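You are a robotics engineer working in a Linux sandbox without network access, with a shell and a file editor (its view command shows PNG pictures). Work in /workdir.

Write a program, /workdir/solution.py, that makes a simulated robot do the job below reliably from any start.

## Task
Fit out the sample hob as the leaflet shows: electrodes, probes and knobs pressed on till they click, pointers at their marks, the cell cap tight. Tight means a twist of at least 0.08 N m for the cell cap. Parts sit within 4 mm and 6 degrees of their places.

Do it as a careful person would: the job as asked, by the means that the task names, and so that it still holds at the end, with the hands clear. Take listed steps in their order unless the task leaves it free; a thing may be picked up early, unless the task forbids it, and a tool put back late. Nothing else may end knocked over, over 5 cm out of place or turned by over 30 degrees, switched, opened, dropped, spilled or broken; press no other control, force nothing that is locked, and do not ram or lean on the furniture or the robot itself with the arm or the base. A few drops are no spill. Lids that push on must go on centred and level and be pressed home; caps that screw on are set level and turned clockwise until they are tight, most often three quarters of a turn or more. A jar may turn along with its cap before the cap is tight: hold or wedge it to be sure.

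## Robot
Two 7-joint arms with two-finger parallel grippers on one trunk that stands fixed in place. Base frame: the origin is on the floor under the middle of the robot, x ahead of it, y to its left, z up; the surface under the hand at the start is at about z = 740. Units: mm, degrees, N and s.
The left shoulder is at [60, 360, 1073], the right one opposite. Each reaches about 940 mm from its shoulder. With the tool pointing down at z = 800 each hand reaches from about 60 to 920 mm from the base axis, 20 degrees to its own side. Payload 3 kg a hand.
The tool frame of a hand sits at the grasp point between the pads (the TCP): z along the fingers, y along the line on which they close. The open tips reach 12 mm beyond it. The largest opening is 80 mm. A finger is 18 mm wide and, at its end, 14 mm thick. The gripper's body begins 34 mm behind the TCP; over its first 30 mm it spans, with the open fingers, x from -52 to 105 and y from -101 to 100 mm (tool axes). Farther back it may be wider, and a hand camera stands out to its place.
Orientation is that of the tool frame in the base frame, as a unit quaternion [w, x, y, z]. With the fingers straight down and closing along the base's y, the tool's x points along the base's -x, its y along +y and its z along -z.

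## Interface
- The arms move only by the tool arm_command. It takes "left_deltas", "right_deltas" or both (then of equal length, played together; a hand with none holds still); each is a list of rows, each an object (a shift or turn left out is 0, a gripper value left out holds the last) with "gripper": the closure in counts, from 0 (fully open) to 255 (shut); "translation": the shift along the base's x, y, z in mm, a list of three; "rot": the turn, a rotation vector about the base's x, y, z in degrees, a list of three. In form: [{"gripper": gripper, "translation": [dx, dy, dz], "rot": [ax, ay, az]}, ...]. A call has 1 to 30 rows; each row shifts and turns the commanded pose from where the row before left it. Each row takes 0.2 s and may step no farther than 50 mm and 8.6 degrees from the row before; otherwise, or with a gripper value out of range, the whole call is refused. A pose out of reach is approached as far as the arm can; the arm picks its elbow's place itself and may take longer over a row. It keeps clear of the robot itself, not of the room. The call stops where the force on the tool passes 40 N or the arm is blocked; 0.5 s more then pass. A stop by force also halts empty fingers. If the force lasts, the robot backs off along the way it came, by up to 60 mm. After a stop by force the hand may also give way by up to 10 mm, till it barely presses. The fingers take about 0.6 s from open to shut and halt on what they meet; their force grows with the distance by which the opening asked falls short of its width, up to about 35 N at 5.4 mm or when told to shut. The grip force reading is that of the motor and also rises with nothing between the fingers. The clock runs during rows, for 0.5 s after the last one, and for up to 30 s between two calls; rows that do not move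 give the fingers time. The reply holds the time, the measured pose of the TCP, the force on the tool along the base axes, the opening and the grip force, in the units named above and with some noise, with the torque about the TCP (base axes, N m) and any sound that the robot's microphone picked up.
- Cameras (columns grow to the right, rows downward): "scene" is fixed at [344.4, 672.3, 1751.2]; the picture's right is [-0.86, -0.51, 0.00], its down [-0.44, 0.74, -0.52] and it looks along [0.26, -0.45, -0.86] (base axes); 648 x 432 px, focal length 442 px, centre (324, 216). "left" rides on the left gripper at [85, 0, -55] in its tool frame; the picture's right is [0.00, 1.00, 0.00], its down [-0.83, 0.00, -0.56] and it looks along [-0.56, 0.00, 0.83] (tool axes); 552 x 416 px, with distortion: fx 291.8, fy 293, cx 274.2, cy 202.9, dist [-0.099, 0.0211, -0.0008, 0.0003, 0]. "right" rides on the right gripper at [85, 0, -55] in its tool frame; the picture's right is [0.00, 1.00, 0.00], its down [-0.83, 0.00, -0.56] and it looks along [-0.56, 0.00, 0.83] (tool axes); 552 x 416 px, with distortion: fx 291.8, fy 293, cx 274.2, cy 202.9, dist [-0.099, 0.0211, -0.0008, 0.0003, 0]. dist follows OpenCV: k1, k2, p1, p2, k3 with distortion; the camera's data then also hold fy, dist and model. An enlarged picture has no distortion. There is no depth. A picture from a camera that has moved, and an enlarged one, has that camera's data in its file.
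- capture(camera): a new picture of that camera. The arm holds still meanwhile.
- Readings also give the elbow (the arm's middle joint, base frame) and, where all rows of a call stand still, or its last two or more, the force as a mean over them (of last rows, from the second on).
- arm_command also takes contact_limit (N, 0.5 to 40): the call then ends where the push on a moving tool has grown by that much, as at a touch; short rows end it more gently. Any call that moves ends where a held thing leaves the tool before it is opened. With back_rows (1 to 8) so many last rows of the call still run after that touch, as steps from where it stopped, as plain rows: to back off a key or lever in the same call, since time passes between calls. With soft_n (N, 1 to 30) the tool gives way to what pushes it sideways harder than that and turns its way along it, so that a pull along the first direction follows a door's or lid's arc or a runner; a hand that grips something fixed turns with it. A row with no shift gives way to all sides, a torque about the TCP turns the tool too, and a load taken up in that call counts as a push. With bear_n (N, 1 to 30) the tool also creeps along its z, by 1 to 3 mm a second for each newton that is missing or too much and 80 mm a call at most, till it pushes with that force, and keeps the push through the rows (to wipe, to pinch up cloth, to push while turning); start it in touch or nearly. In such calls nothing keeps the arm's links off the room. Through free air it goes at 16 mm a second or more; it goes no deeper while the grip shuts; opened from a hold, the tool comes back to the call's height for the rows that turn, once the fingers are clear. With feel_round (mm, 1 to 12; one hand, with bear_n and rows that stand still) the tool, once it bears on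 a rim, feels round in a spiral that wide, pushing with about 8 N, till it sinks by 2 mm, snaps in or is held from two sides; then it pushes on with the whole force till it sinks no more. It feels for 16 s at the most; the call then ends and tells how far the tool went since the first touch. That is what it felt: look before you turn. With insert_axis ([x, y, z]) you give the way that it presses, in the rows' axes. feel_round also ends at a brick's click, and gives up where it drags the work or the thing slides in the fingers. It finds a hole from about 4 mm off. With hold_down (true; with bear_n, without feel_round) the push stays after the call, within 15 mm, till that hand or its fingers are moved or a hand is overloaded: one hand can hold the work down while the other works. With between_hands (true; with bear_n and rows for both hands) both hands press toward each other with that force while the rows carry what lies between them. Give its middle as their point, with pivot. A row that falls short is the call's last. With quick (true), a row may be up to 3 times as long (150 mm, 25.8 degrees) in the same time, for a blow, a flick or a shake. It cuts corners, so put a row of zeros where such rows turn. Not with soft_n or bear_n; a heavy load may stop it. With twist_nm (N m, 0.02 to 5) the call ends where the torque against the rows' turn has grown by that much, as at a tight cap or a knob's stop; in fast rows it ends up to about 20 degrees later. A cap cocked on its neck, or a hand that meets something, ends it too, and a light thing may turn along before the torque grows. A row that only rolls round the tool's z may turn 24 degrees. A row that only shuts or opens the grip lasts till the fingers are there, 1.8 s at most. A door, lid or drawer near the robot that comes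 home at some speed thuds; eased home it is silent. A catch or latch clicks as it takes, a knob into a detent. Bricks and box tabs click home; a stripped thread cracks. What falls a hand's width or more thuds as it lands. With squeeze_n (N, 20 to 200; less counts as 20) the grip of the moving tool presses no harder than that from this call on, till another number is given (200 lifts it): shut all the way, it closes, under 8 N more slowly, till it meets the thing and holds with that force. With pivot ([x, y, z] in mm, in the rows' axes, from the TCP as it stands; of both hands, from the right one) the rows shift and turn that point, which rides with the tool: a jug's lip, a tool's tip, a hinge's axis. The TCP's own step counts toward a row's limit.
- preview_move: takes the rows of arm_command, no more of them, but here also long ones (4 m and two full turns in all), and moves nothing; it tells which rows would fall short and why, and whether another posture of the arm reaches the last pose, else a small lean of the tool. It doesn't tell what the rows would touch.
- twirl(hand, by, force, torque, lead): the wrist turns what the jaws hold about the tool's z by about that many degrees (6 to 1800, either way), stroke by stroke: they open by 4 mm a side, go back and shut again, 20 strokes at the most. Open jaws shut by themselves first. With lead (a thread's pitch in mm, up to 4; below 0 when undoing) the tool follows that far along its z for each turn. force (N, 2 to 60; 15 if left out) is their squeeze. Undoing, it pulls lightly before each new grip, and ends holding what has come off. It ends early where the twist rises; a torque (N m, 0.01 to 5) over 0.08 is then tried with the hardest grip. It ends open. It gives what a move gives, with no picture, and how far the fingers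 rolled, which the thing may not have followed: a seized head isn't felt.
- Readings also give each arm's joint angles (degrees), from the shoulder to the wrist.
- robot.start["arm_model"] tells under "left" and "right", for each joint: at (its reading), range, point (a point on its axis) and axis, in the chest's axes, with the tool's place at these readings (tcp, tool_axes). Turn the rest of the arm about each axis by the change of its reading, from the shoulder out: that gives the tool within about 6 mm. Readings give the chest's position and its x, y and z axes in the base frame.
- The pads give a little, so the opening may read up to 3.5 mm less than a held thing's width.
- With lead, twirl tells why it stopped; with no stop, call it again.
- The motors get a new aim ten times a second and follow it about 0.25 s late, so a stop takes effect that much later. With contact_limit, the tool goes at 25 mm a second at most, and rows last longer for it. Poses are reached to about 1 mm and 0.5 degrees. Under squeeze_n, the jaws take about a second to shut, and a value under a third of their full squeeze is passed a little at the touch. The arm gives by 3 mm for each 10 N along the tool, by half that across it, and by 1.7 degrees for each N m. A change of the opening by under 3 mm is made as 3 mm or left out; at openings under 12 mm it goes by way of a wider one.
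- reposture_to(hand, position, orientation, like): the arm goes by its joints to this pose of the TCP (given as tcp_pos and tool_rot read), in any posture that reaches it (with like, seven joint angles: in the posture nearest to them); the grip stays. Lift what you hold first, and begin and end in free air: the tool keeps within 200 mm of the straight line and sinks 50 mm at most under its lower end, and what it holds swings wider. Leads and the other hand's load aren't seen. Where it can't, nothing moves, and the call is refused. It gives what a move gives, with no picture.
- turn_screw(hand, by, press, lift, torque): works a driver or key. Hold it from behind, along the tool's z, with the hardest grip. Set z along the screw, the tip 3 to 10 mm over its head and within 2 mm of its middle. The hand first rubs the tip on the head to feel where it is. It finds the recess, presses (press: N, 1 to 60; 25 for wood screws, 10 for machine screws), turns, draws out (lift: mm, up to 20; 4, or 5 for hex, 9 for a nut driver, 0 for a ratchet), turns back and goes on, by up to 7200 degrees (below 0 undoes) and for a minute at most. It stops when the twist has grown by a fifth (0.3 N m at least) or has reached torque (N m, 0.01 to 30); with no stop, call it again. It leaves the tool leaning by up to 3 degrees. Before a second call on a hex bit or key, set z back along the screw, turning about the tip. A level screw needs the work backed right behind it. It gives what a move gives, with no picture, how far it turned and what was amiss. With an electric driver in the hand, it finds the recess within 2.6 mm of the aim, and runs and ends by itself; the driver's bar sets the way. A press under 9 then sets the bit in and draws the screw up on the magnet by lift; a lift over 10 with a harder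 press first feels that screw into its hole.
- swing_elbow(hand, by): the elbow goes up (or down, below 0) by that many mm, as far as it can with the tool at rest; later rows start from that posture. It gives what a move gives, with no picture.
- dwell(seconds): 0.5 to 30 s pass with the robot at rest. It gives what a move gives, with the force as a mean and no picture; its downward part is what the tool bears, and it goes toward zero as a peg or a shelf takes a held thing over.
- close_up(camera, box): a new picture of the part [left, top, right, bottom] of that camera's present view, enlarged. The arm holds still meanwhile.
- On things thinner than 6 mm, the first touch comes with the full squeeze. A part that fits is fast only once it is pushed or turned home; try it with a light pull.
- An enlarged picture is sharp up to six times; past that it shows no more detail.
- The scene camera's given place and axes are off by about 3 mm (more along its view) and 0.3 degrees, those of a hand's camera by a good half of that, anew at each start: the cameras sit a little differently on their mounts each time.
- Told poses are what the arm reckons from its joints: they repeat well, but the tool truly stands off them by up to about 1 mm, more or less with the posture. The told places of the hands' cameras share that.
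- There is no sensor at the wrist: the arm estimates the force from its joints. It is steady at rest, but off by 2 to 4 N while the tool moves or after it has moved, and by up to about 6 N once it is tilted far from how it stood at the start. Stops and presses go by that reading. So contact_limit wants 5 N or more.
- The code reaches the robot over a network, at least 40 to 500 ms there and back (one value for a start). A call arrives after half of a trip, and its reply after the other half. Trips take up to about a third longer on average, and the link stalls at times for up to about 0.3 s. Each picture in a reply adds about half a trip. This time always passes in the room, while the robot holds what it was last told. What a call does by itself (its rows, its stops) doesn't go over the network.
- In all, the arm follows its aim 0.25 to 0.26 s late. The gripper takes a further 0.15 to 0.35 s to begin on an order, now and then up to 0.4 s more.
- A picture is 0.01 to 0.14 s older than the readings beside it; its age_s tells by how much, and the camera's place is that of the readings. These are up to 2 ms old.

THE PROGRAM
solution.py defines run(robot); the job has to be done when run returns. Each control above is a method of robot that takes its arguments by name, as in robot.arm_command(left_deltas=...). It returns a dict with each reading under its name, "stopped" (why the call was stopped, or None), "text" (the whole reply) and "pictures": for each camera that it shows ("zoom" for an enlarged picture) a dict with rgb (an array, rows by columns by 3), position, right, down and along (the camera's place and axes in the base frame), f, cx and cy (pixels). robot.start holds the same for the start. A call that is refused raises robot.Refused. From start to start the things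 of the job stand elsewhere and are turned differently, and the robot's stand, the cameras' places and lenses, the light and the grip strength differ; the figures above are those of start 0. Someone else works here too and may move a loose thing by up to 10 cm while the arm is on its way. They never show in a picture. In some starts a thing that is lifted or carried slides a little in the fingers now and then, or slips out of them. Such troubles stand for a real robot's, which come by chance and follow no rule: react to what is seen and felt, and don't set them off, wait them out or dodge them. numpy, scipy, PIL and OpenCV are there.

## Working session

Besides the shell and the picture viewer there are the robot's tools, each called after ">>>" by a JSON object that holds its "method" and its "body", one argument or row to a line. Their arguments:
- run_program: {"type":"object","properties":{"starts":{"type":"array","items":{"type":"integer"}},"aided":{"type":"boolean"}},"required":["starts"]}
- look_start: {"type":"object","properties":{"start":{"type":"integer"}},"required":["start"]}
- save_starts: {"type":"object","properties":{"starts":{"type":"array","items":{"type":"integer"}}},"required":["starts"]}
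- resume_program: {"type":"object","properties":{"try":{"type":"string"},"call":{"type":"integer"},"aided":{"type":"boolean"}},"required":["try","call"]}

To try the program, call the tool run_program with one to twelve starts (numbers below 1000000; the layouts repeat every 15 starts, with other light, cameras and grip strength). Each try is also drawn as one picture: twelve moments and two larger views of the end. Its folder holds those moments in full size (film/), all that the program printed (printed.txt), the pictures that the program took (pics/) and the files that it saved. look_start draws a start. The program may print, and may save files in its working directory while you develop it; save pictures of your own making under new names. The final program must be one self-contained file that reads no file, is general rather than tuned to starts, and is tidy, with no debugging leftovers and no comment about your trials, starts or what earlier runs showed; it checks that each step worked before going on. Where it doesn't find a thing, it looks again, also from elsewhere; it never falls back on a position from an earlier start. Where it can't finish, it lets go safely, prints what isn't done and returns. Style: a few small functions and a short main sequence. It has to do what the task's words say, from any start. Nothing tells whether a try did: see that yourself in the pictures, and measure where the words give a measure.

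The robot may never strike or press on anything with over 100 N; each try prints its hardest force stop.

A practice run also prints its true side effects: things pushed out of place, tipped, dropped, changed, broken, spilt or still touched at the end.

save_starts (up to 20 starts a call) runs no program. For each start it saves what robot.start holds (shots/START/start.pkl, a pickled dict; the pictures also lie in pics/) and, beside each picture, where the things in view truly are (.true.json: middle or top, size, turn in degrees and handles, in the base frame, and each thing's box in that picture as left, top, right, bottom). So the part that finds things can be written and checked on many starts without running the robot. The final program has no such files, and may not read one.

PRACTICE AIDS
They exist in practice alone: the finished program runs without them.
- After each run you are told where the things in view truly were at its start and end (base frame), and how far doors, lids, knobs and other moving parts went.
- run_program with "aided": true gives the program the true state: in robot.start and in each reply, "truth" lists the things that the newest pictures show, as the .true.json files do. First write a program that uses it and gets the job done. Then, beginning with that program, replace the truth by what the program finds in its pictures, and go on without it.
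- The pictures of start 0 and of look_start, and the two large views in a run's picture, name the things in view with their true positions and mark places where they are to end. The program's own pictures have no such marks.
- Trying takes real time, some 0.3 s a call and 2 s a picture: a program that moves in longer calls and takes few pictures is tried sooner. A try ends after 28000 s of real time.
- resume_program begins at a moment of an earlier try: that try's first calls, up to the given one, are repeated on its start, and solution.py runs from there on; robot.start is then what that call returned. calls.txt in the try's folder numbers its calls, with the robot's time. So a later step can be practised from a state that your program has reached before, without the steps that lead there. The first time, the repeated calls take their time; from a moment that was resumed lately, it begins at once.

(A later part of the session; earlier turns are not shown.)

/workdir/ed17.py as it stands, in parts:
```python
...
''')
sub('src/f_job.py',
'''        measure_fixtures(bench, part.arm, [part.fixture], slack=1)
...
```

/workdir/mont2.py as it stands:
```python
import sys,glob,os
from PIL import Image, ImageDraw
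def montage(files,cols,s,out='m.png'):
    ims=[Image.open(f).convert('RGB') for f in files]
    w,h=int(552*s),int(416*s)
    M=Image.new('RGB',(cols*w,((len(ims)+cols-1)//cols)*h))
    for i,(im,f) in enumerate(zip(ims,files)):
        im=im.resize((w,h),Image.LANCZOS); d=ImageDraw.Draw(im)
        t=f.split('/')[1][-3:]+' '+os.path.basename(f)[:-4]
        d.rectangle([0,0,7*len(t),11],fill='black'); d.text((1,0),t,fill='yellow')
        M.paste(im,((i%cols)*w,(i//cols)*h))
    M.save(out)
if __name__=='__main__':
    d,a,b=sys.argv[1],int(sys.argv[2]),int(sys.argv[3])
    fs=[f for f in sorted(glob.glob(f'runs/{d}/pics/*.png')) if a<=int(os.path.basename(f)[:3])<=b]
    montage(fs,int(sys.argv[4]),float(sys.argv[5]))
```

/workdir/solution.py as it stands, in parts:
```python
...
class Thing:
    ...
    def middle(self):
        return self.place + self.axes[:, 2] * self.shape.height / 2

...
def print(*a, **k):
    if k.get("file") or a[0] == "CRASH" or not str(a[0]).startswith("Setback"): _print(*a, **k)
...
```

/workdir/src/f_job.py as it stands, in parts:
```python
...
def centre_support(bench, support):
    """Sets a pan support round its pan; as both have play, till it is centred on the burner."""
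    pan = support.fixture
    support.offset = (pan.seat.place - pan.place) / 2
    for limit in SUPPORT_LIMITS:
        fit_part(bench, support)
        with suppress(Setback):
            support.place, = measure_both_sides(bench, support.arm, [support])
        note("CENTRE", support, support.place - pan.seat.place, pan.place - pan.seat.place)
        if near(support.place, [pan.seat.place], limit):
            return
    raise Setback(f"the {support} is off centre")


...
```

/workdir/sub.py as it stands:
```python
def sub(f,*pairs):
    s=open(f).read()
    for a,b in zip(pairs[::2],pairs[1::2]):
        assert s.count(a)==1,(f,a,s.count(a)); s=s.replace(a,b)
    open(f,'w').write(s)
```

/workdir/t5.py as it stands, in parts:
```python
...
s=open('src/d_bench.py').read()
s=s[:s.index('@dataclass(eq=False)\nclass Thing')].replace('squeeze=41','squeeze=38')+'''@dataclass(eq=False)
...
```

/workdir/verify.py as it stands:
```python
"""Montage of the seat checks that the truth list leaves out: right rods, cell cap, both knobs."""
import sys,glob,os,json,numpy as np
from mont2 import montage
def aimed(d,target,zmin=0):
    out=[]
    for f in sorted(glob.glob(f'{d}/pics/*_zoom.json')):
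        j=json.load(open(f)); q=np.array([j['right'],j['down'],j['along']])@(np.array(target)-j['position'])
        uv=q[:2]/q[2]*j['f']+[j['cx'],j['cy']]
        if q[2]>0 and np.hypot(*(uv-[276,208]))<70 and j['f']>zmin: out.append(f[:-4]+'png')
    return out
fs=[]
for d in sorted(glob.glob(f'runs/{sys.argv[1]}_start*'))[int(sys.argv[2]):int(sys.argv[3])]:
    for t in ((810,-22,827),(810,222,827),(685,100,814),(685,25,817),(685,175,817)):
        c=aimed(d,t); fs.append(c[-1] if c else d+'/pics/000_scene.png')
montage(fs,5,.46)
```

```bash
cd /workdir; python - <<'E'
from sub import sub
sub('src/f_job.py', '''"""Sets a pan support round its pan; as both have play, till it is centred on the burner."""''', '''"""Sets a pan support round its pan, and anew where their play leaves it off the burner's middle."""''')
E
rm -rf src_051; cp -r src src_051; ./build.sh final; python lint.py | head -3; awk 'length>110' solution.py | wc -l; grep -n "note(\|open(\|pickle\|truth\|#EXP" solution.py; python -c "import solution; print('ok')"; cp solution.py sol_051.py; diff sol_049.py sol_051.py; python verify.py 049 0 6; cp m.png m1.png; python verify.py 049 6 12; cp m.png m2.png
```

```text
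1613 solution.py
unused run
unused __post_init__
unused __str__
0
ok
608a609
> SUPPORT_LIMITS = (2.8, 3.3, 3.8)
1127,1132c1128,1132
< def measure_fixtures(bench, arm, fixtures, slack=0):
<     """Measures things on the hob from two opposite sides.  Where one is off by more than slack,
<     notes its new place and that of all that is stacked on it."""
<     middle = np.mean([fixture.place for fixture in fixtures], 0)
<     points = np.vstack([fixture.outline(20) for fixture in fixtures])
<     tilt = 0 if fixtures[0].shape.small else 15
---
> def measure_both_sides(bench, arm, things):
>     """The places of things on the hob, as seen from two opposite sides."""
>     middle = np.mean([thing.place for thing in things], 0)
>     points = np.vstack([thing.outline(20) for thing in things])
>     tilt = 0 if things[0].shape.small else 15
1134,1137c1134,1135
<     for fixture in fixtures:
<         before = fixture.place
<         first, second = (measure(view, fixture.shape, before, 8) for view in pair)
<         shift = (first.place + second.place) / 2 - before
---
>     for thing in things:
>         first, second = (measure(view, thing.shape, thing.place, 8) for view in pair)
1139c1137,1144
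<             raise Setback(f"can't measure the {fixture.shape.name}")
---
>             raise Setback(f"can't measure the {thing.shape.name}")
>         yield (first.place + second.place) / 2
> 
> 
> def measure_fixtures(bench, arm, fixtures, slack=0):
>     """Where a fixture is off by more than slack, notes its new place and that of all that is on it."""
>     for fixture, place in zip(fixtures, measure_both_sides(bench, arm, fixtures)):
>         before, shift = fixture.place, place - fixture.place
1482c1487
<     if bench.shaken:
---
>     if bench.shaken and not part.sits():
1499a1505,1517
> def centre_support(bench, support):
>     """Sets a pan support round its pan, and anew where their play leaves it off the burner's middle."""
>     pan = support.fixture
>     support.offset = (pan.seat.place - pan.place) / 2
>     for limit in SUPPORT_LIMITS:
>         fit_part(bench, support)
>         with suppress(Setback):
>             support.place, = measure_both_sides(bench, support.arm, [support])
>         if near(support.place, [pan.seat.place], limit):
>             return
>     raise Setback(f"the {support} is off centre")
> 
> 
1589c1607
<                 persist(bench, screw_on if part.shape is CELL_CAP else fit_part, part)
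---
>                 persist(bench, {SUPPORT: centre_support, CELL_CAP: screw_on}.get(part.shape, fit_part), part)
```

>>> {"method": "run_program", "body": {
  "starts": [218,219,220,221,222,223]
}}

```text
start 218: the program ran to its end; ended at 880 s after 442 calls; force stops 0; side effects: none; picture: runs/051_start218/film.png
truly, at the start (base frame, mm): drip pan middle [638.0, 447.0, 747.0], turned -99.0 degrees; burner crown middle [846.0, 604.0, 753.0], turned -104.0 degrees; flame ring middle [693.0, 596.0, 746.0], turned -98.0 degrees; centre cap middle [566.0, 258.0, 748.0], turned -89.0 degrees; pan support middle [827.0, 435.0, 769.0], turned -91.0 degrees; knob seal middle [573.0, 608.0, 743.0], turned -89.0 degrees; drip pan middle [627.0, -235.0, 747.0], turned -90.0 degrees; burner crown middle [868.0, -407.0, 753.0], turned -112.0 degrees; flame ring middle [689.0, -371.0, 746.0], turned -94.0 degrees; centre cap middle [596.0, -61.0, 748.0], turned -92.0 degrees; pan support middle [918.0, -238.0, 769.0], turned -88.0 degrees; knob seal middle [593.0, -363.0, 743.0], turned -98.0 degrees; igniter cell middle [588.0, 100.0, 769.0], turned -90.0 degrees; burner electrode middle [588.0, 195.0, 767.0], turned -90.0 degrees; flame probe middle [588.0, 150.0, 767.0], turned -90.0 degrees; pointer knob middle [578.0, 329.0, 751.0], turned -105.0 degrees
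truly, at the end (base frame, mm): drip pan middle [810.0, 223.0, 805.0], turned -101.0 degrees; burner crown middle [810.0, 222.0, 816.0], turned -104.0 degrees; flame ring middle [810.0, 223.0, 828.0], turned -97.0 degrees; centre cap middle [811.0, 222.0, 828.0], turned -89.0 degrees; pan support middle [811.0, 223.0, 827.0], turned -90.0 degrees; knob seal middle [685.0, 175.0, 801.0], turned -87.0 degrees; drip pan middle [809.0, -22.0, 805.0], turned -109.0 degrees; burner crown middle [810.0, -21.0, 816.0], turned -91.0 degrees; flame ring middle [809.0, -21.0, 828.0], turned -68.0 degrees; centre cap middle [810.0, -22.0, 828.0], turned -92.0 degrees; pan support middle [811.0, -22.0, 827.0], turned -90.0 degrees; knob seal middle [685.0, 26.0, 801.0], turned -69.0 degrees; igniter cell middle [684.0, 100.0, 797.0], turned -76.0 degrees; burner electrode middle [832.0, 222.0, 822.0], turned -90.0 degrees; flame probe middle [789.0, 222.0, 822.0], turned -50.0 degrees; pointer knob middle [685.0, 175.0, 817.0], turned -89.0 degrees
Setback: stopped in row 9 (right hand): the held thing left the tool; the commanded pose is now the measured one.
The hob is fitted out.

start 219: the program ran to its end; ended at 890 s after 451 calls; force stops 0; side effects: none; picture: runs/051_start219/film.png
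truly, at the start (base frame, mm): drip pan middle [621.0, 454.0, 747.0], turned -95.0 degrees; burner crown middle [861.0, 562.0, 753.0], turned -89.0 degrees; flame ring middle [694.0, 610.0, 746.0], turned -84.0 degrees; centre cap middle [568.0, 275.0, 748.0], turned -86.0 degrees; pan support middle [831.0, 424.0, 769.0], turned -90.0 degrees; knob seal middle [577.0, 581.0, 743.0], turned -89.0 degrees; drip pan middle [634.0, -248.0, 747.0], turned -77.0 degrees; burner crown middle [842.0, -408.0, 753.0], turned -64.0 degrees; flame ring middle [701.0, -419.0, 746.0], turned -79.0 degrees; centre cap middle [610.0, -59.0, 748.0], turned -71.0 degrees; pan support middle [861.0, -241.0, 769.0], turned -87.0 degrees; knob seal middle [595.0, -371.0, 743.0], turned -90.0 degrees; igniter cell middle [588.0, 100.0, 769.0], turned -90.0 degrees; burner electrode middle [588.0, 195.0, 767.0], turned -90.0 degrees; flame probe middle [588.0, 150.0, 767.0], turned -90.0 degrees; pointer knob middle [607.0, 332.0, 751.0], turned -87.0 degrees
truly, at the end (base frame, mm): drip pan middle [809.0, 223.0, 805.0], turned -99.0 degrees; burner crown middle [810.0, 221.0, 816.0], turned -89.0 degrees; flame ring middle [810.0, 220.0, 828.0], turned -129.0 degrees; centre cap middle [809.0, 222.0, 828.0], turned -86.0 degrees; pan support middle [810.0, 222.0, 827.0], turned -90.0 degrees; knob seal middle [685.0, 176.0, 801.0], turned 23.0 degrees; drip pan middle [810.0, -23.0, 805.0], turned -94.0 degrees; burner crown middle [810.0, -21.0, 816.0], turned -59.0 degrees; flame ring middle [810.0, -21.0, 828.0], turned -103.0 degrees; centre cap middle [810.0, -22.0, 828.0], turned -71.0 degrees; pan support middle [811.0, -23.0, 827.0], turned -91.0 degrees; knob seal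 middle [685.0, 25.0, 801.0], turned -61.0 degrees; igniter cell middle [685.0, 101.0, 797.0], turned -66.0 degrees; burner electrode middle [831.0, 222.0, 822.0], turned -80.0 degrees; flame probe middle [789.0, 222.0, 822.0], turned -87.0 degrees; pointer knob middle [685.0, 175.0, 817.0], turned -90.0 degrees
Setback: stopped in row 6 (right hand): the held thing left the tool; the commanded pose is now the measured one.
The hob is fitted out.

start 220: the program ran to its end; ended at 1023 s after 502 calls; force stops 0; side effects: none; picture: runs/051_start220/film.png
truly, at the start (base frame, mm): drip pan middle [642.0, 450.0, 747.0], turned -87.0 degrees; burner crown middle [854.0, 636.0, 753.0], turned -79.0 degrees; flame ring middle [703.0, 594.0, 746.0], turned -101.0 degrees; centre cap middle [614.0, 260.0, 748.0], turned -87.0 degrees; pan support middle [835.0, 416.0, 769.0], turned -91.0 degrees; knob seal middle [613.0, 571.0, 743.0], turned -87.0 degrees; drip pan middle [678.0, -242.0, 747.0], turned -87.0 degrees; burner crown middle [884.0, -430.0, 753.0], turned -76.0 degrees; flame ring middle [690.0, -384.0, 746.0], turned -97.0 degrees; centre cap middle [561.0, -58.0, 748.0], turned -118.0 degrees; pan support middle [859.0, -239.0, 769.0], turned -80.0 degrees; knob seal middle [587.0, -418.0, 743.0], turned -96.0 degrees; igniter cell middle [588.0, 100.0, 769.0], turned -90.0 degrees; burner electrode middle [588.0, 195.0, 767.0], turned -90.0 degrees; flame probe middle [588.0, 150.0, 767.0], turned -90.0 degrees; pointer knob middle [554.0, 299.0, 751.0], turned -90.0 degrees
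truly, at the end (base frame, mm): drip pan middle [809.0, 221.0, 805.0], turned -86.0 degrees; burner crown middle [810.0, 222.0, 816.0], turned -84.0 degrees; flame ring middle [810.0, 221.0, 828.0], turned -127.0 degrees; centre cap middle [811.0, 222.0, 828.0], turned -87.0 degrees; pan support middle [810.0, 222.0, 827.0], turned -90.0 degrees; knob seal middle [685.0, 176.0, 801.0], turned -88.0 degrees; drip pan middle [809.0, -24.0, 805.0], turned -94.0 degrees; burner crown middle [810.0, -22.0, 816.0], turned -77.0 degrees; flame ring middle [809.0, -23.0, 828.0], turned -117.0 degrees; centre cap middle [810.0, -22.0, 828.0], turned -134.0 degrees; pan support middle [810.0, -22.0, 827.0], turned -90.0 degrees; knob seal middle [685.0, 25.0, 801.0], turned -49.0 degrees; igniter cell middle [685.0, 100.0, 797.0], turned -73.0 degrees; burner electrode middle [832.0, 222.0, 822.0], turned -90.0 degrees; flame probe middle [789.0, 222.0, 822.0], turned -50.0 degrees; pointer knob middle [685.0, 175.0, 817.0], turned -89.0 degrees
Setback: the fingers didn't close on the right hand's centre cap.
Setback: stopped in row 2 (left hand): the held thing left the tool; the commanded pose is now the measured one.
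The hob is fitted out.

start 221: the program ran to its end; ended at 778 s after 411 calls; force stops 0; side effects: none; picture: runs/051_start221/film.png
truly, at the start (base frame, mm): drip pan middle [643.0, 436.0, 747.0], turned -90.0 degrees; burner crown middle [821.0, 599.0, 753.0], turned -100.0 degrees; flame ring middle [685.0, 585.0, 746.0], turned -100.0 degrees; centre cap middle [582.0, 271.0, 748.0], turned -82.0 degrees; pan support middle [825.0, 428.0, 769.0], turned -96.0 degrees; knob seal middle [590.0, 590.0, 743.0], turned -110.0 degrees; drip pan middle [625.0, -249.0, 747.0], turned -83.0 degrees; burner crown middle [844.0, -394.0, 753.0], turned -91.0 degrees; flame ring middle [687.0, -404.0, 746.0], turned -93.0 degrees; centre cap middle [553.0, -61.0, 748.0], turned -84.0 degrees; pan support middle [823.0, -227.0, 769.0], turned -85.0 degrees; knob seal middle [585.0, -413.0, 743.0], turned -72.0 degrees; igniter cell middle [588.0, 100.0, 769.0], turned -90.0 degrees; burner electrode middle [588.0, 195.0, 767.0], turned -90.0 degrees; flame probe middle [588.0, 150.0, 767.0], turned -90.0 degrees; pointer knob middle [605.0, 323.0, 751.0], turned -96.0 degrees
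truly, at the end (base frame, mm): drip pan middle [810.0, 222.0, 805.0], turned -90.0 degrees; burner crown middle [810.0, 221.0, 816.0], turned -101.0 degrees; flame ring middle [811.0, 221.0, 828.0], turned -146.0 degrees; centre cap middle [811.0, 222.0, 828.0], turned -86.0 degrees; pan support middle [812.0, 222.0, 827.0], turned -90.0 degrees; knob seal middle [685.0, 175.0, 801.0], turned -132.0 degrees; drip pan middle [809.0, -22.0, 805.0], turned -100.0 degrees; burner crown middle [810.0, -22.0, 816.0], turned -87.0 degrees; flame ring middle [810.0, -23.0, 828.0], turned -118.0 degrees; centre cap middle [811.0, -22.0, 828.0], turned -84.0 degrees; pan support middle [810.0, -22.0, 827.0], turned -90.0 degrees; knob seal middle [684.0, 24.0, 801.0], turned -97.0 degrees; igniter cell middle [686.0, 100.0, 797.0], turned -70.0 degrees; burner electrode middle [832.0, 222.0, 822.0], turned -90.0 degrees; flame probe middle [789.0, 222.0, 822.0], turned -53.0 degrees; pointer knob middle [685.0, 175.0, 817.0], turned -90.0 degrees
Setback: the fingers didn't close on the right hand's knob seal.
The hob is fitted out.

start 222: the program ran to its end; ended at 1070 s after 427 calls; force stops 0; side effects: none; picture: runs/051_start222/film.png
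truly, at the start (base frame, mm): drip pan middle [645.0, 430.0, 747.0], turned -90.0 degrees; burner crown middle [868.0, 605.0, 753.0], turned -95.0 degrees; flame ring middle [696.0, 619.0, 746.0], turned -109.0 degrees; centre cap middle [565.0, 259.0, 748.0], turned -75.0 degrees; pan support middle [819.0, 428.0, 769.0], turned -86.0 degrees; knob seal middle [571.0, 559.0, 743.0], turned -84.0 degrees; drip pan middle [645.0, -230.0, 747.0], turned -90.0 degrees; burner crown middle [835.0, -404.0, 753.0], turned -113.0 degrees; flame ring middle [709.0, -376.0, 746.0], turned -102.0 degrees; centre cap middle [604.0, -76.0, 748.0], turned -106.0 degrees; pan support middle [870.0, -230.0, 769.0], turned -79.0 degrees; knob seal middle [580.0, -408.0, 743.0], turned -96.0 degrees; igniter cell middle [588.0, 100.0, 769.0], turned -90.0 degrees; burner electrode middle [588.0, 195.0, 767.0], turned -90.0 degrees; flame probe middle [588.0, 150.0, 767.0], turned -90.0 degrees; pointer knob middle [583.0, 315.0, 751.0], turned -90.0 degrees
truly, at the end (base frame, mm): drip pan middle [810.0, 220.0, 805.0], turned -85.0 degrees; burner crown middle [641.0, 420.0, 753.0], turned 81.0 degrees; flame ring middle [696.0, 619.0, 746.0], turned -109.0 degrees; centre cap middle [799.0, 200.0, 813.0], turned 3.0 degrees; pan support middle [882.0, 314.0, 805.0], turned -164.0 degrees; knob seal middle [571.0, 559.0, 743.0], turned -84.0 degrees; drip pan middle [809.0, -22.0, 805.0], turned -110.0 degrees; burner crown middle [835.0, -404.0, 753.0], turned -113.0 degrees; flame ring middle [709.0, -376.0, 746.0], turned -102.0 degrees; centre cap middle [810.0, -23.0, 828.0], turned -110.0 degrees; pan support middle [870.0, -230.0, 769.0], turned -79.0 degrees;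 knob seal middle [580.0, -408.0, 743.0], turned -96.0 degrees; igniter cell middle [588.0, 100.0, 769.0], turned -145.0 degrees; burner electrode middle [832.0, 222.0, 823.0], turned -106.0 degrees; flame probe middle [788.0, 222.0, 822.0], turned -67.0 degrees; pointer knob middle [583.0, 315.0, 751.0], turned -90.0 degrees
Setback: stopped in row 1 (left hand): the held thing left the tool; the commanded pose is now the measured one.
Setback: stopped in row 2 (left hand): the held thing left the tool; the commanded pose is now the measured one.
Setback: stopped in row 9 (left hand): the held thing left the tool; the commanded pose is now the measured one.
Setback: the fingers met something above the left hand's crown.
Setback: stopped in row 9 (left hand): the held thing left the tool; the commanded pose is now the measured one.
Setback: stopped in row 4 (left hand): the held thing left the tool; the commanded pose is now the measured one.
Setback: stopped in row 8 (left hand): the held thing left the tool; the commanded pose is now the measured one.
Setback: the left hand's crown doesn't go in.
Not done: left hand's cell, left hand's cell cap, left hand's crown, left hand's flame ring, left hand's pan support, left hand's knob seal, left hand's knob, right hand's crown, right hand's flame ring, right hand's pan support, right hand's knob seal, right hand's knob.

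start 223: the program ran to its end; ended at 836 s after 426 calls; force stops 0; side effects: none; picture: runs/051_start223/film.png
truly, at the start (base frame, mm): drip pan middle [645.0, 430.0, 747.0], turned -90.0 degrees; burner crown middle [871.0, 607.0, 753.0], turned -93.0 degrees; flame ring middle [695.0, 577.0, 746.0], turned -86.0 degrees; centre cap middle [604.0, 261.0, 748.0], turned -91.0 degrees; pan support middle [817.0, 428.0, 769.0], turned -95.0 degrees; knob seal middle [582.0, 565.0, 743.0], turned -71.0 degrees; drip pan middle [677.0, -235.0, 747.0], turned -90.0 degrees; burner crown middle [851.0, -417.0, 753.0], turned -74.0 degrees; flame ring middle [707.0, -381.0, 746.0], turned -84.0 degrees; centre cap middle [587.0, -70.0, 748.0], turned -101.0 degrees; pan support middle [868.0, -240.0, 769.0], turned -87.0 degrees; knob seal middle [563.0, -404.0, 743.0], turned -94.0 degrees; igniter cell middle [588.0, 100.0, 769.0], turned -90.0 degrees; burner electrode middle [588.0, 195.0, 767.0], turned -90.0 degrees; flame probe middle [588.0, 150.0, 767.0], turned -90.0 degrees; pointer knob middle [612.0, 310.0, 751.0], turned -90.0 degrees
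truly, at the end (base frame, mm): drip pan middle [811.0, 222.0, 805.0], turned -89.0 degrees; burner crown middle [811.0, 222.0, 816.0], turned -93.0 degrees; flame ring middle [811.0, 222.0, 828.0], turned -86.0 degrees; centre cap middle [811.0, 222.0, 828.0], turned -91.0 degrees; pan support middle [812.0, 222.0, 827.0], turned -90.0 degrees; knob seal middle [684.0, 175.0, 801.0], turned -87.0 degrees; drip pan middle [809.0, -22.0, 805.0], turned -111.0 degrees; burner crown middle [811.0, -21.0, 816.0], turned -69.0 degrees; flame ring middle [811.0, -22.0, 828.0], turned -110.0 degrees; centre cap middle [810.0, -22.0, 828.0], turned -99.0 degrees; pan support middle [810.0, -23.0, 827.0], turned -90.0 degrees; knob seal middle [684.0, 24.0, 801.0], turned -157.0 degrees; igniter cell middle [685.0, 100.0, 797.0], turned -70.0 degrees; burner electrode middle [832.0, 222.0, 822.0], turned -90.0 degrees; flame probe middle [789.0, 222.0, 822.0], turned -50.0 degrees; pointer knob middle [685.0, 175.0, 817.0], turned -90.0 degrees
Setback: the fingers didn't close on the right hand's knob seal.
The hob is fitted out.
```

View /workdir/runs/051_start222/film.png

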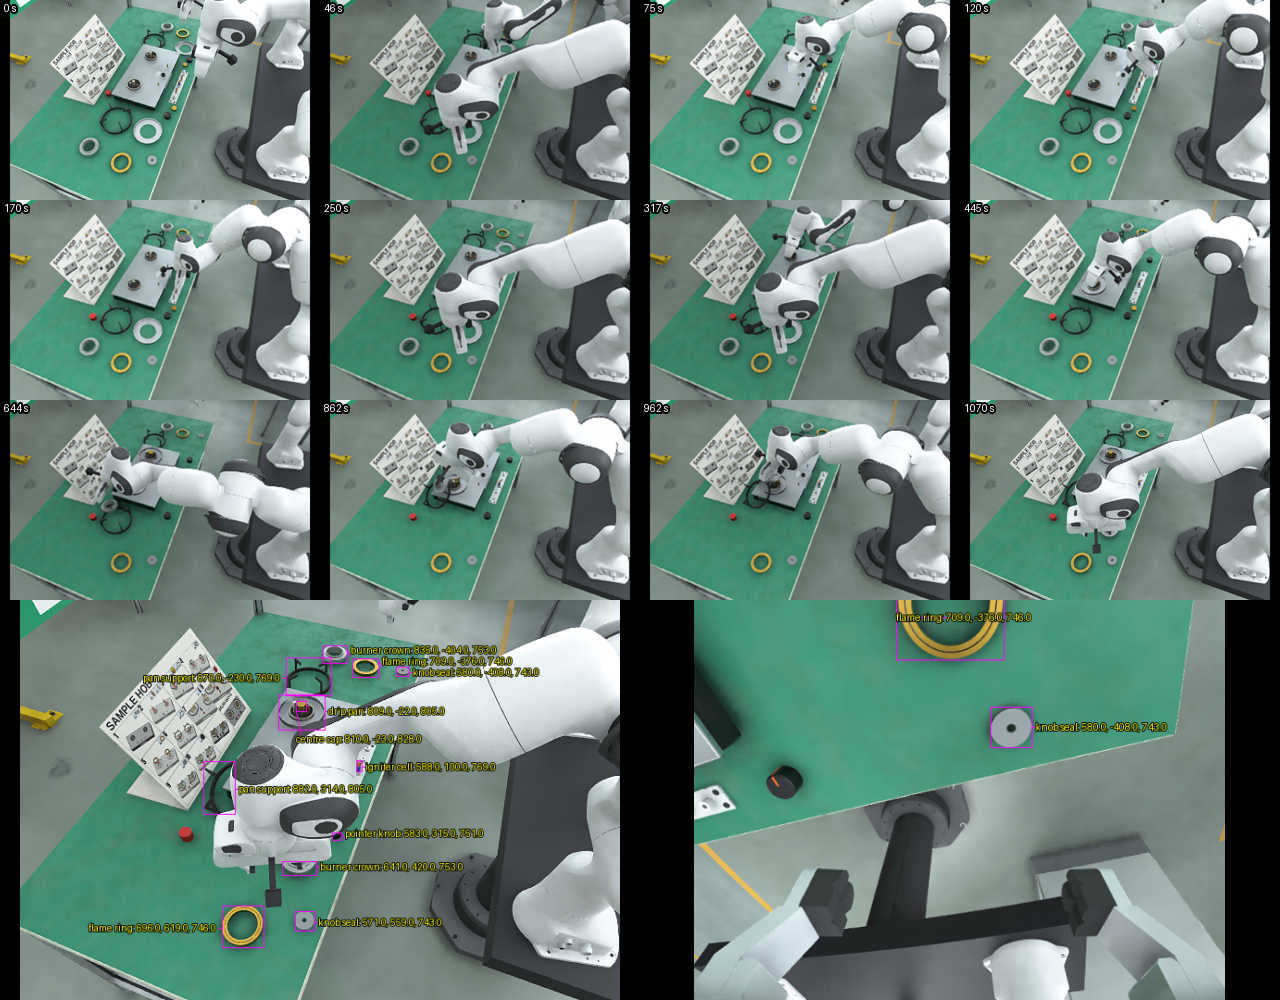

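```bash
cd /workdir; ls runs/051_start222/pics/*.png | sed 's/.*\///; s/.png//' | tr '\n' ' '
```

```text
000_left 000_right 000_scene 004_right 007_left 009_left 013_zoom 016_zoom 018_zoom 024_zoom 027_zoom 031_zoom 033_zoom 036_zoom 041_zoom 044_zoom 046_zoom 062_zoom 065_zoom 068_zoom 075_zoom 080_zoom 084_zoom 087_zoom 091_zoom 094_zoom 098_zoom 107_zoom 110_zoom 112_zoom 126_zoom 129_zoom 131_zoom 146_zoom 148_zoom 151_zoom 164_zoom 167_zoom 169_zoom 182_zoom 185_zoom 187_zoom 191_zoom 194_zoom 201_zoom 203_zoom 205_zoom 208_zoom 212_zoom 215_zoom 221_zoom 225_zoom 227_zoom 229_zoom 234_zoom 237_zoom 243_zoom 246_zoom 248_zoom 250_zoom 254_zoom 264_zoom 266_zoom 268_left 270_zoom 273_zoom 275_zoom 280_zoom 283_zoom 289_zoom 291_zoom 294_zoom 296_zoom 300_zoom 310_zoom 313_zoom 315_left 317_zoom 319_zoom 321_left 324_zoom 326_zoom 337_zoom 340_zoom 342_left 346_zoom 348_zoom 352_zoom 363_zoom 365_zoom 367_left 369_zoom 371_zoom 374_left 376_zoom 378_zoom 383_zoom 386_zoom 390_zoom 399_zoom 401_zoom 403_left 405_zoom 408_zoom 410_left 412_zoom 415_zoom 419_zoom 429_zoom 432_zoom 434_left 436_zoom 438_zoom 442_zoom 445_zoom 450_zoom 454_zoom 458_zoom 462_zoom 466_zoom 
```

```bash
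cd /workdir; python - <<'E'
from mont2 import montage
N='248_zoom 250_zoom 254_zoom 266_zoom 275_zoom 283_zoom 296_zoom 300_zoom 313_zoom 324_zoom 326_zoom 340_zoom 348_zoom 352_zoom 365_zoom 376_zoom 383_zoom 386_zoom 390_zoom 401_zoom 415_zoom 419_zoom 432_zoom 438_zoom 442_zoom 445_zoom 450_zoom 458_zoom 462_zoom 466_zoom'.split()
montage(['runs/051_start222/pics/%s.png'%n for n in N],6,.42)
E
```

```text
(no output)
```

View /workdir/m.png

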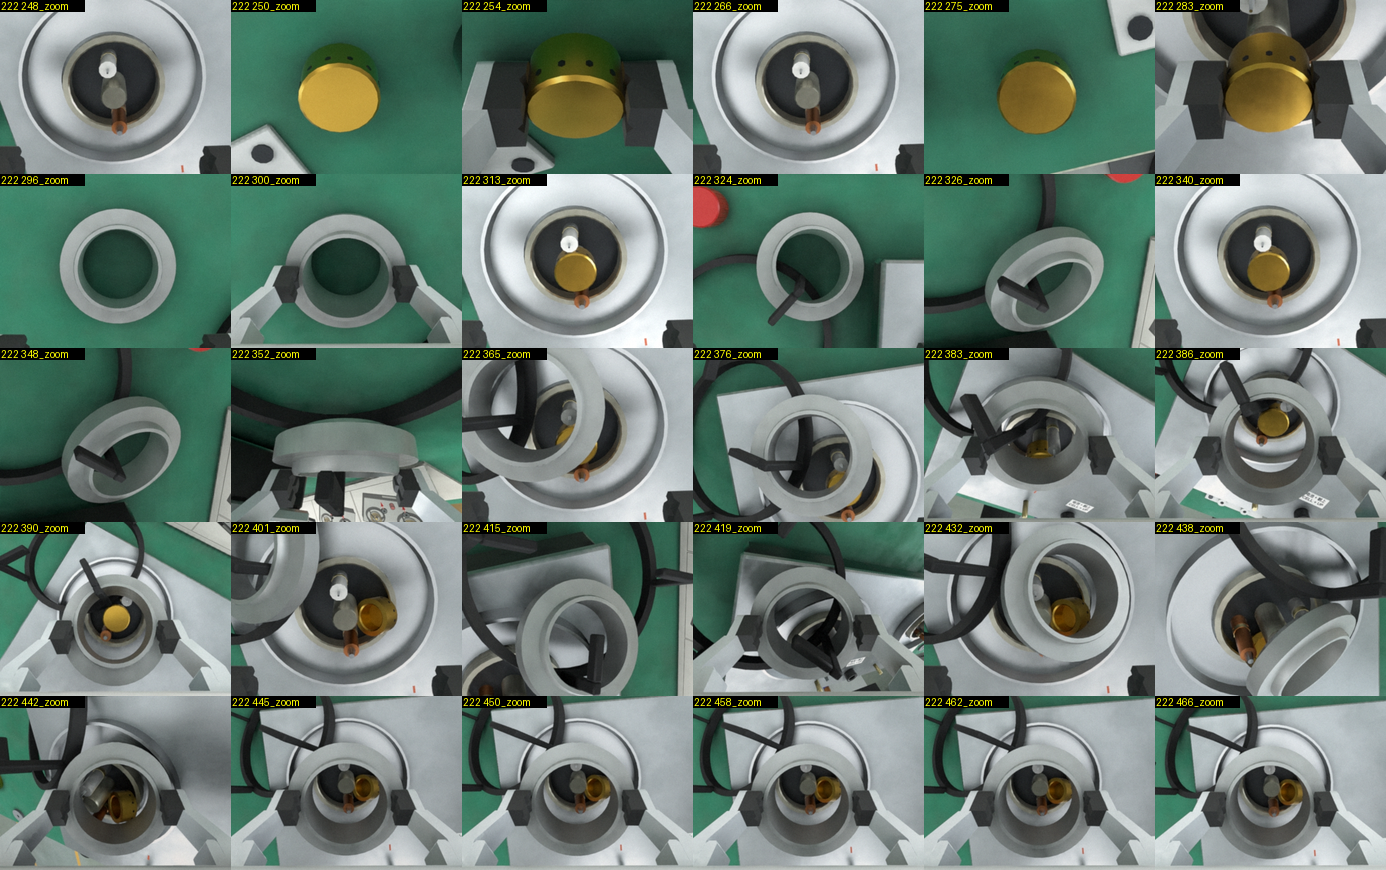

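```bash
cd /workdir; python verify.py 051 0 6; cp m.png m3.png; cmp solution.py runs/051_start223/solution.py && echo same; python - <<'E'
from mont2 import montage
montage(['runs/%s/film/'%r+sorted(__import__('os').listdir('runs/%s/film'%r))[-1] for r in ['049_start214','049_start215','049_start216','049_start217','051_start218','051_start219','051_start220','051_start221','051_start223']],3,.7)
E
cp m.png m4.png
```

```text
same
```

View /workdir/m2.png

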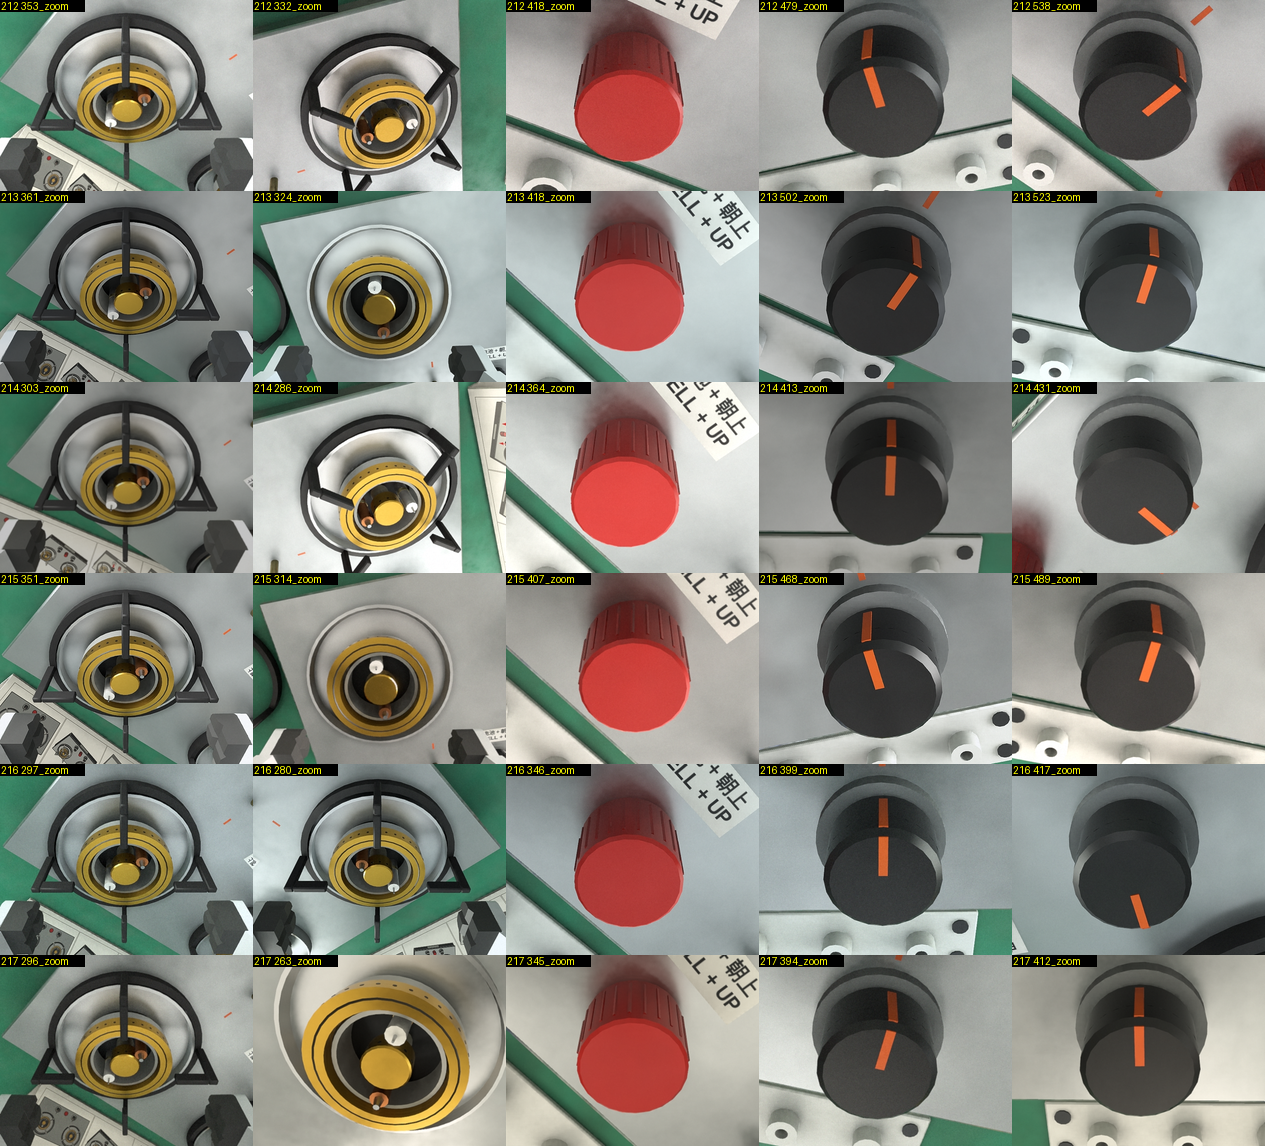

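View /workdir/m3.png

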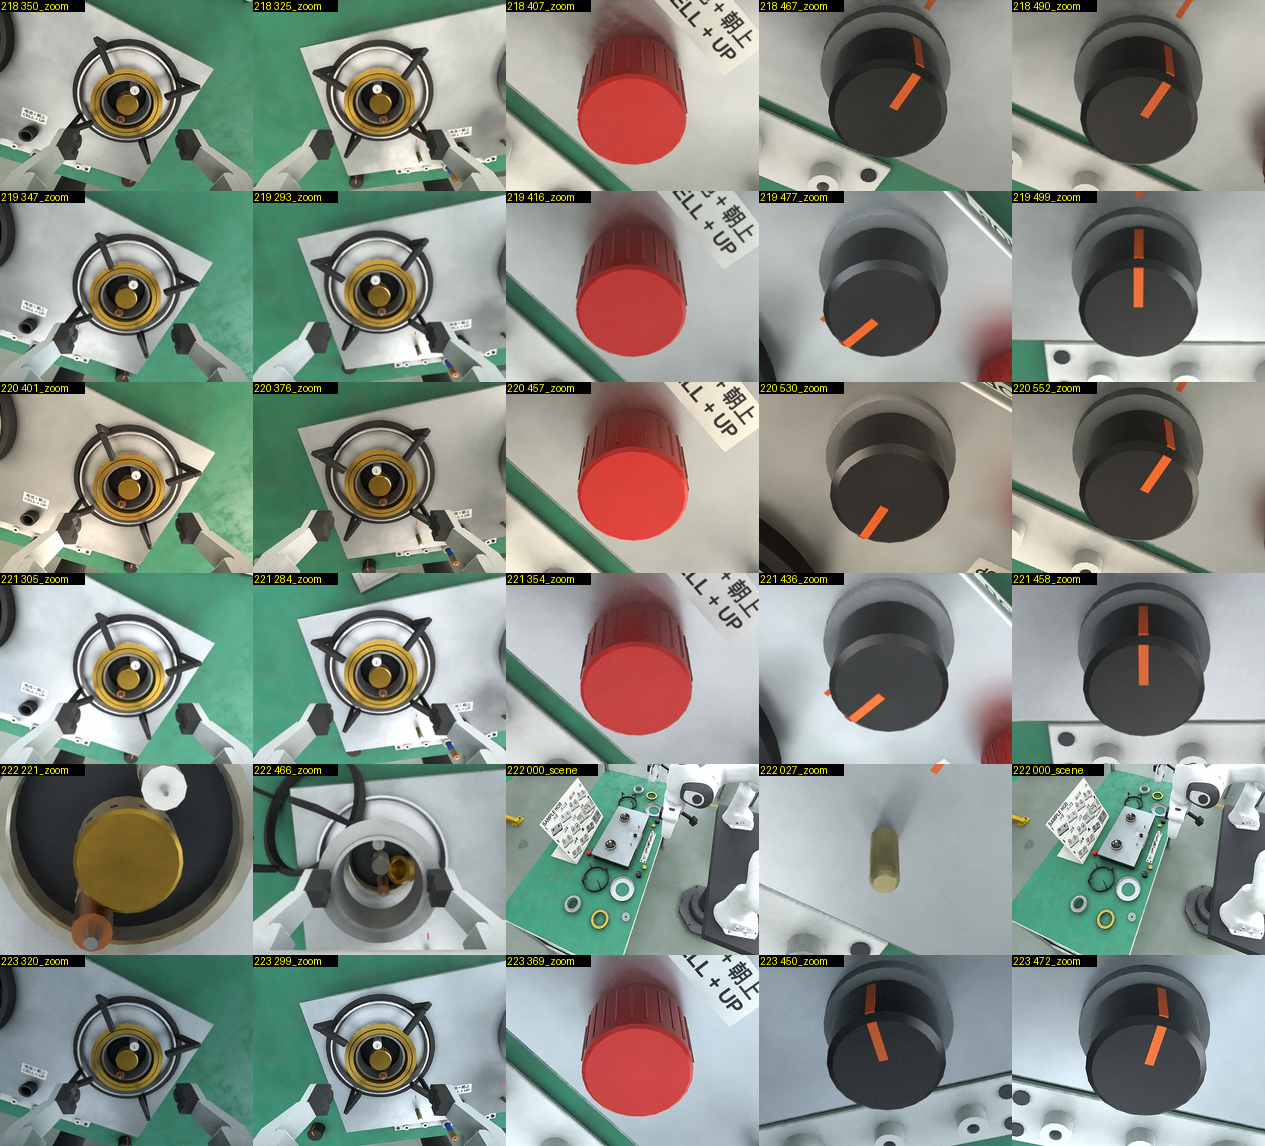

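View /workdir/m4.png

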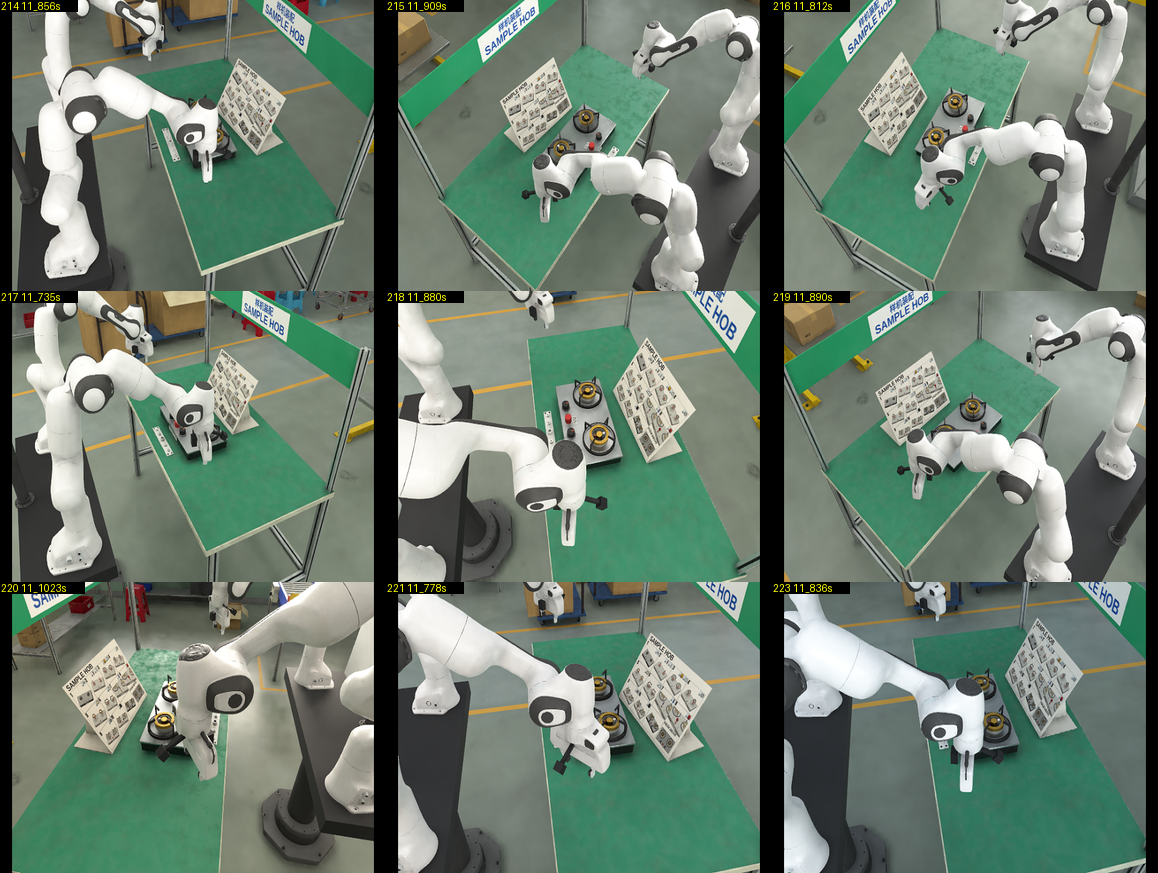

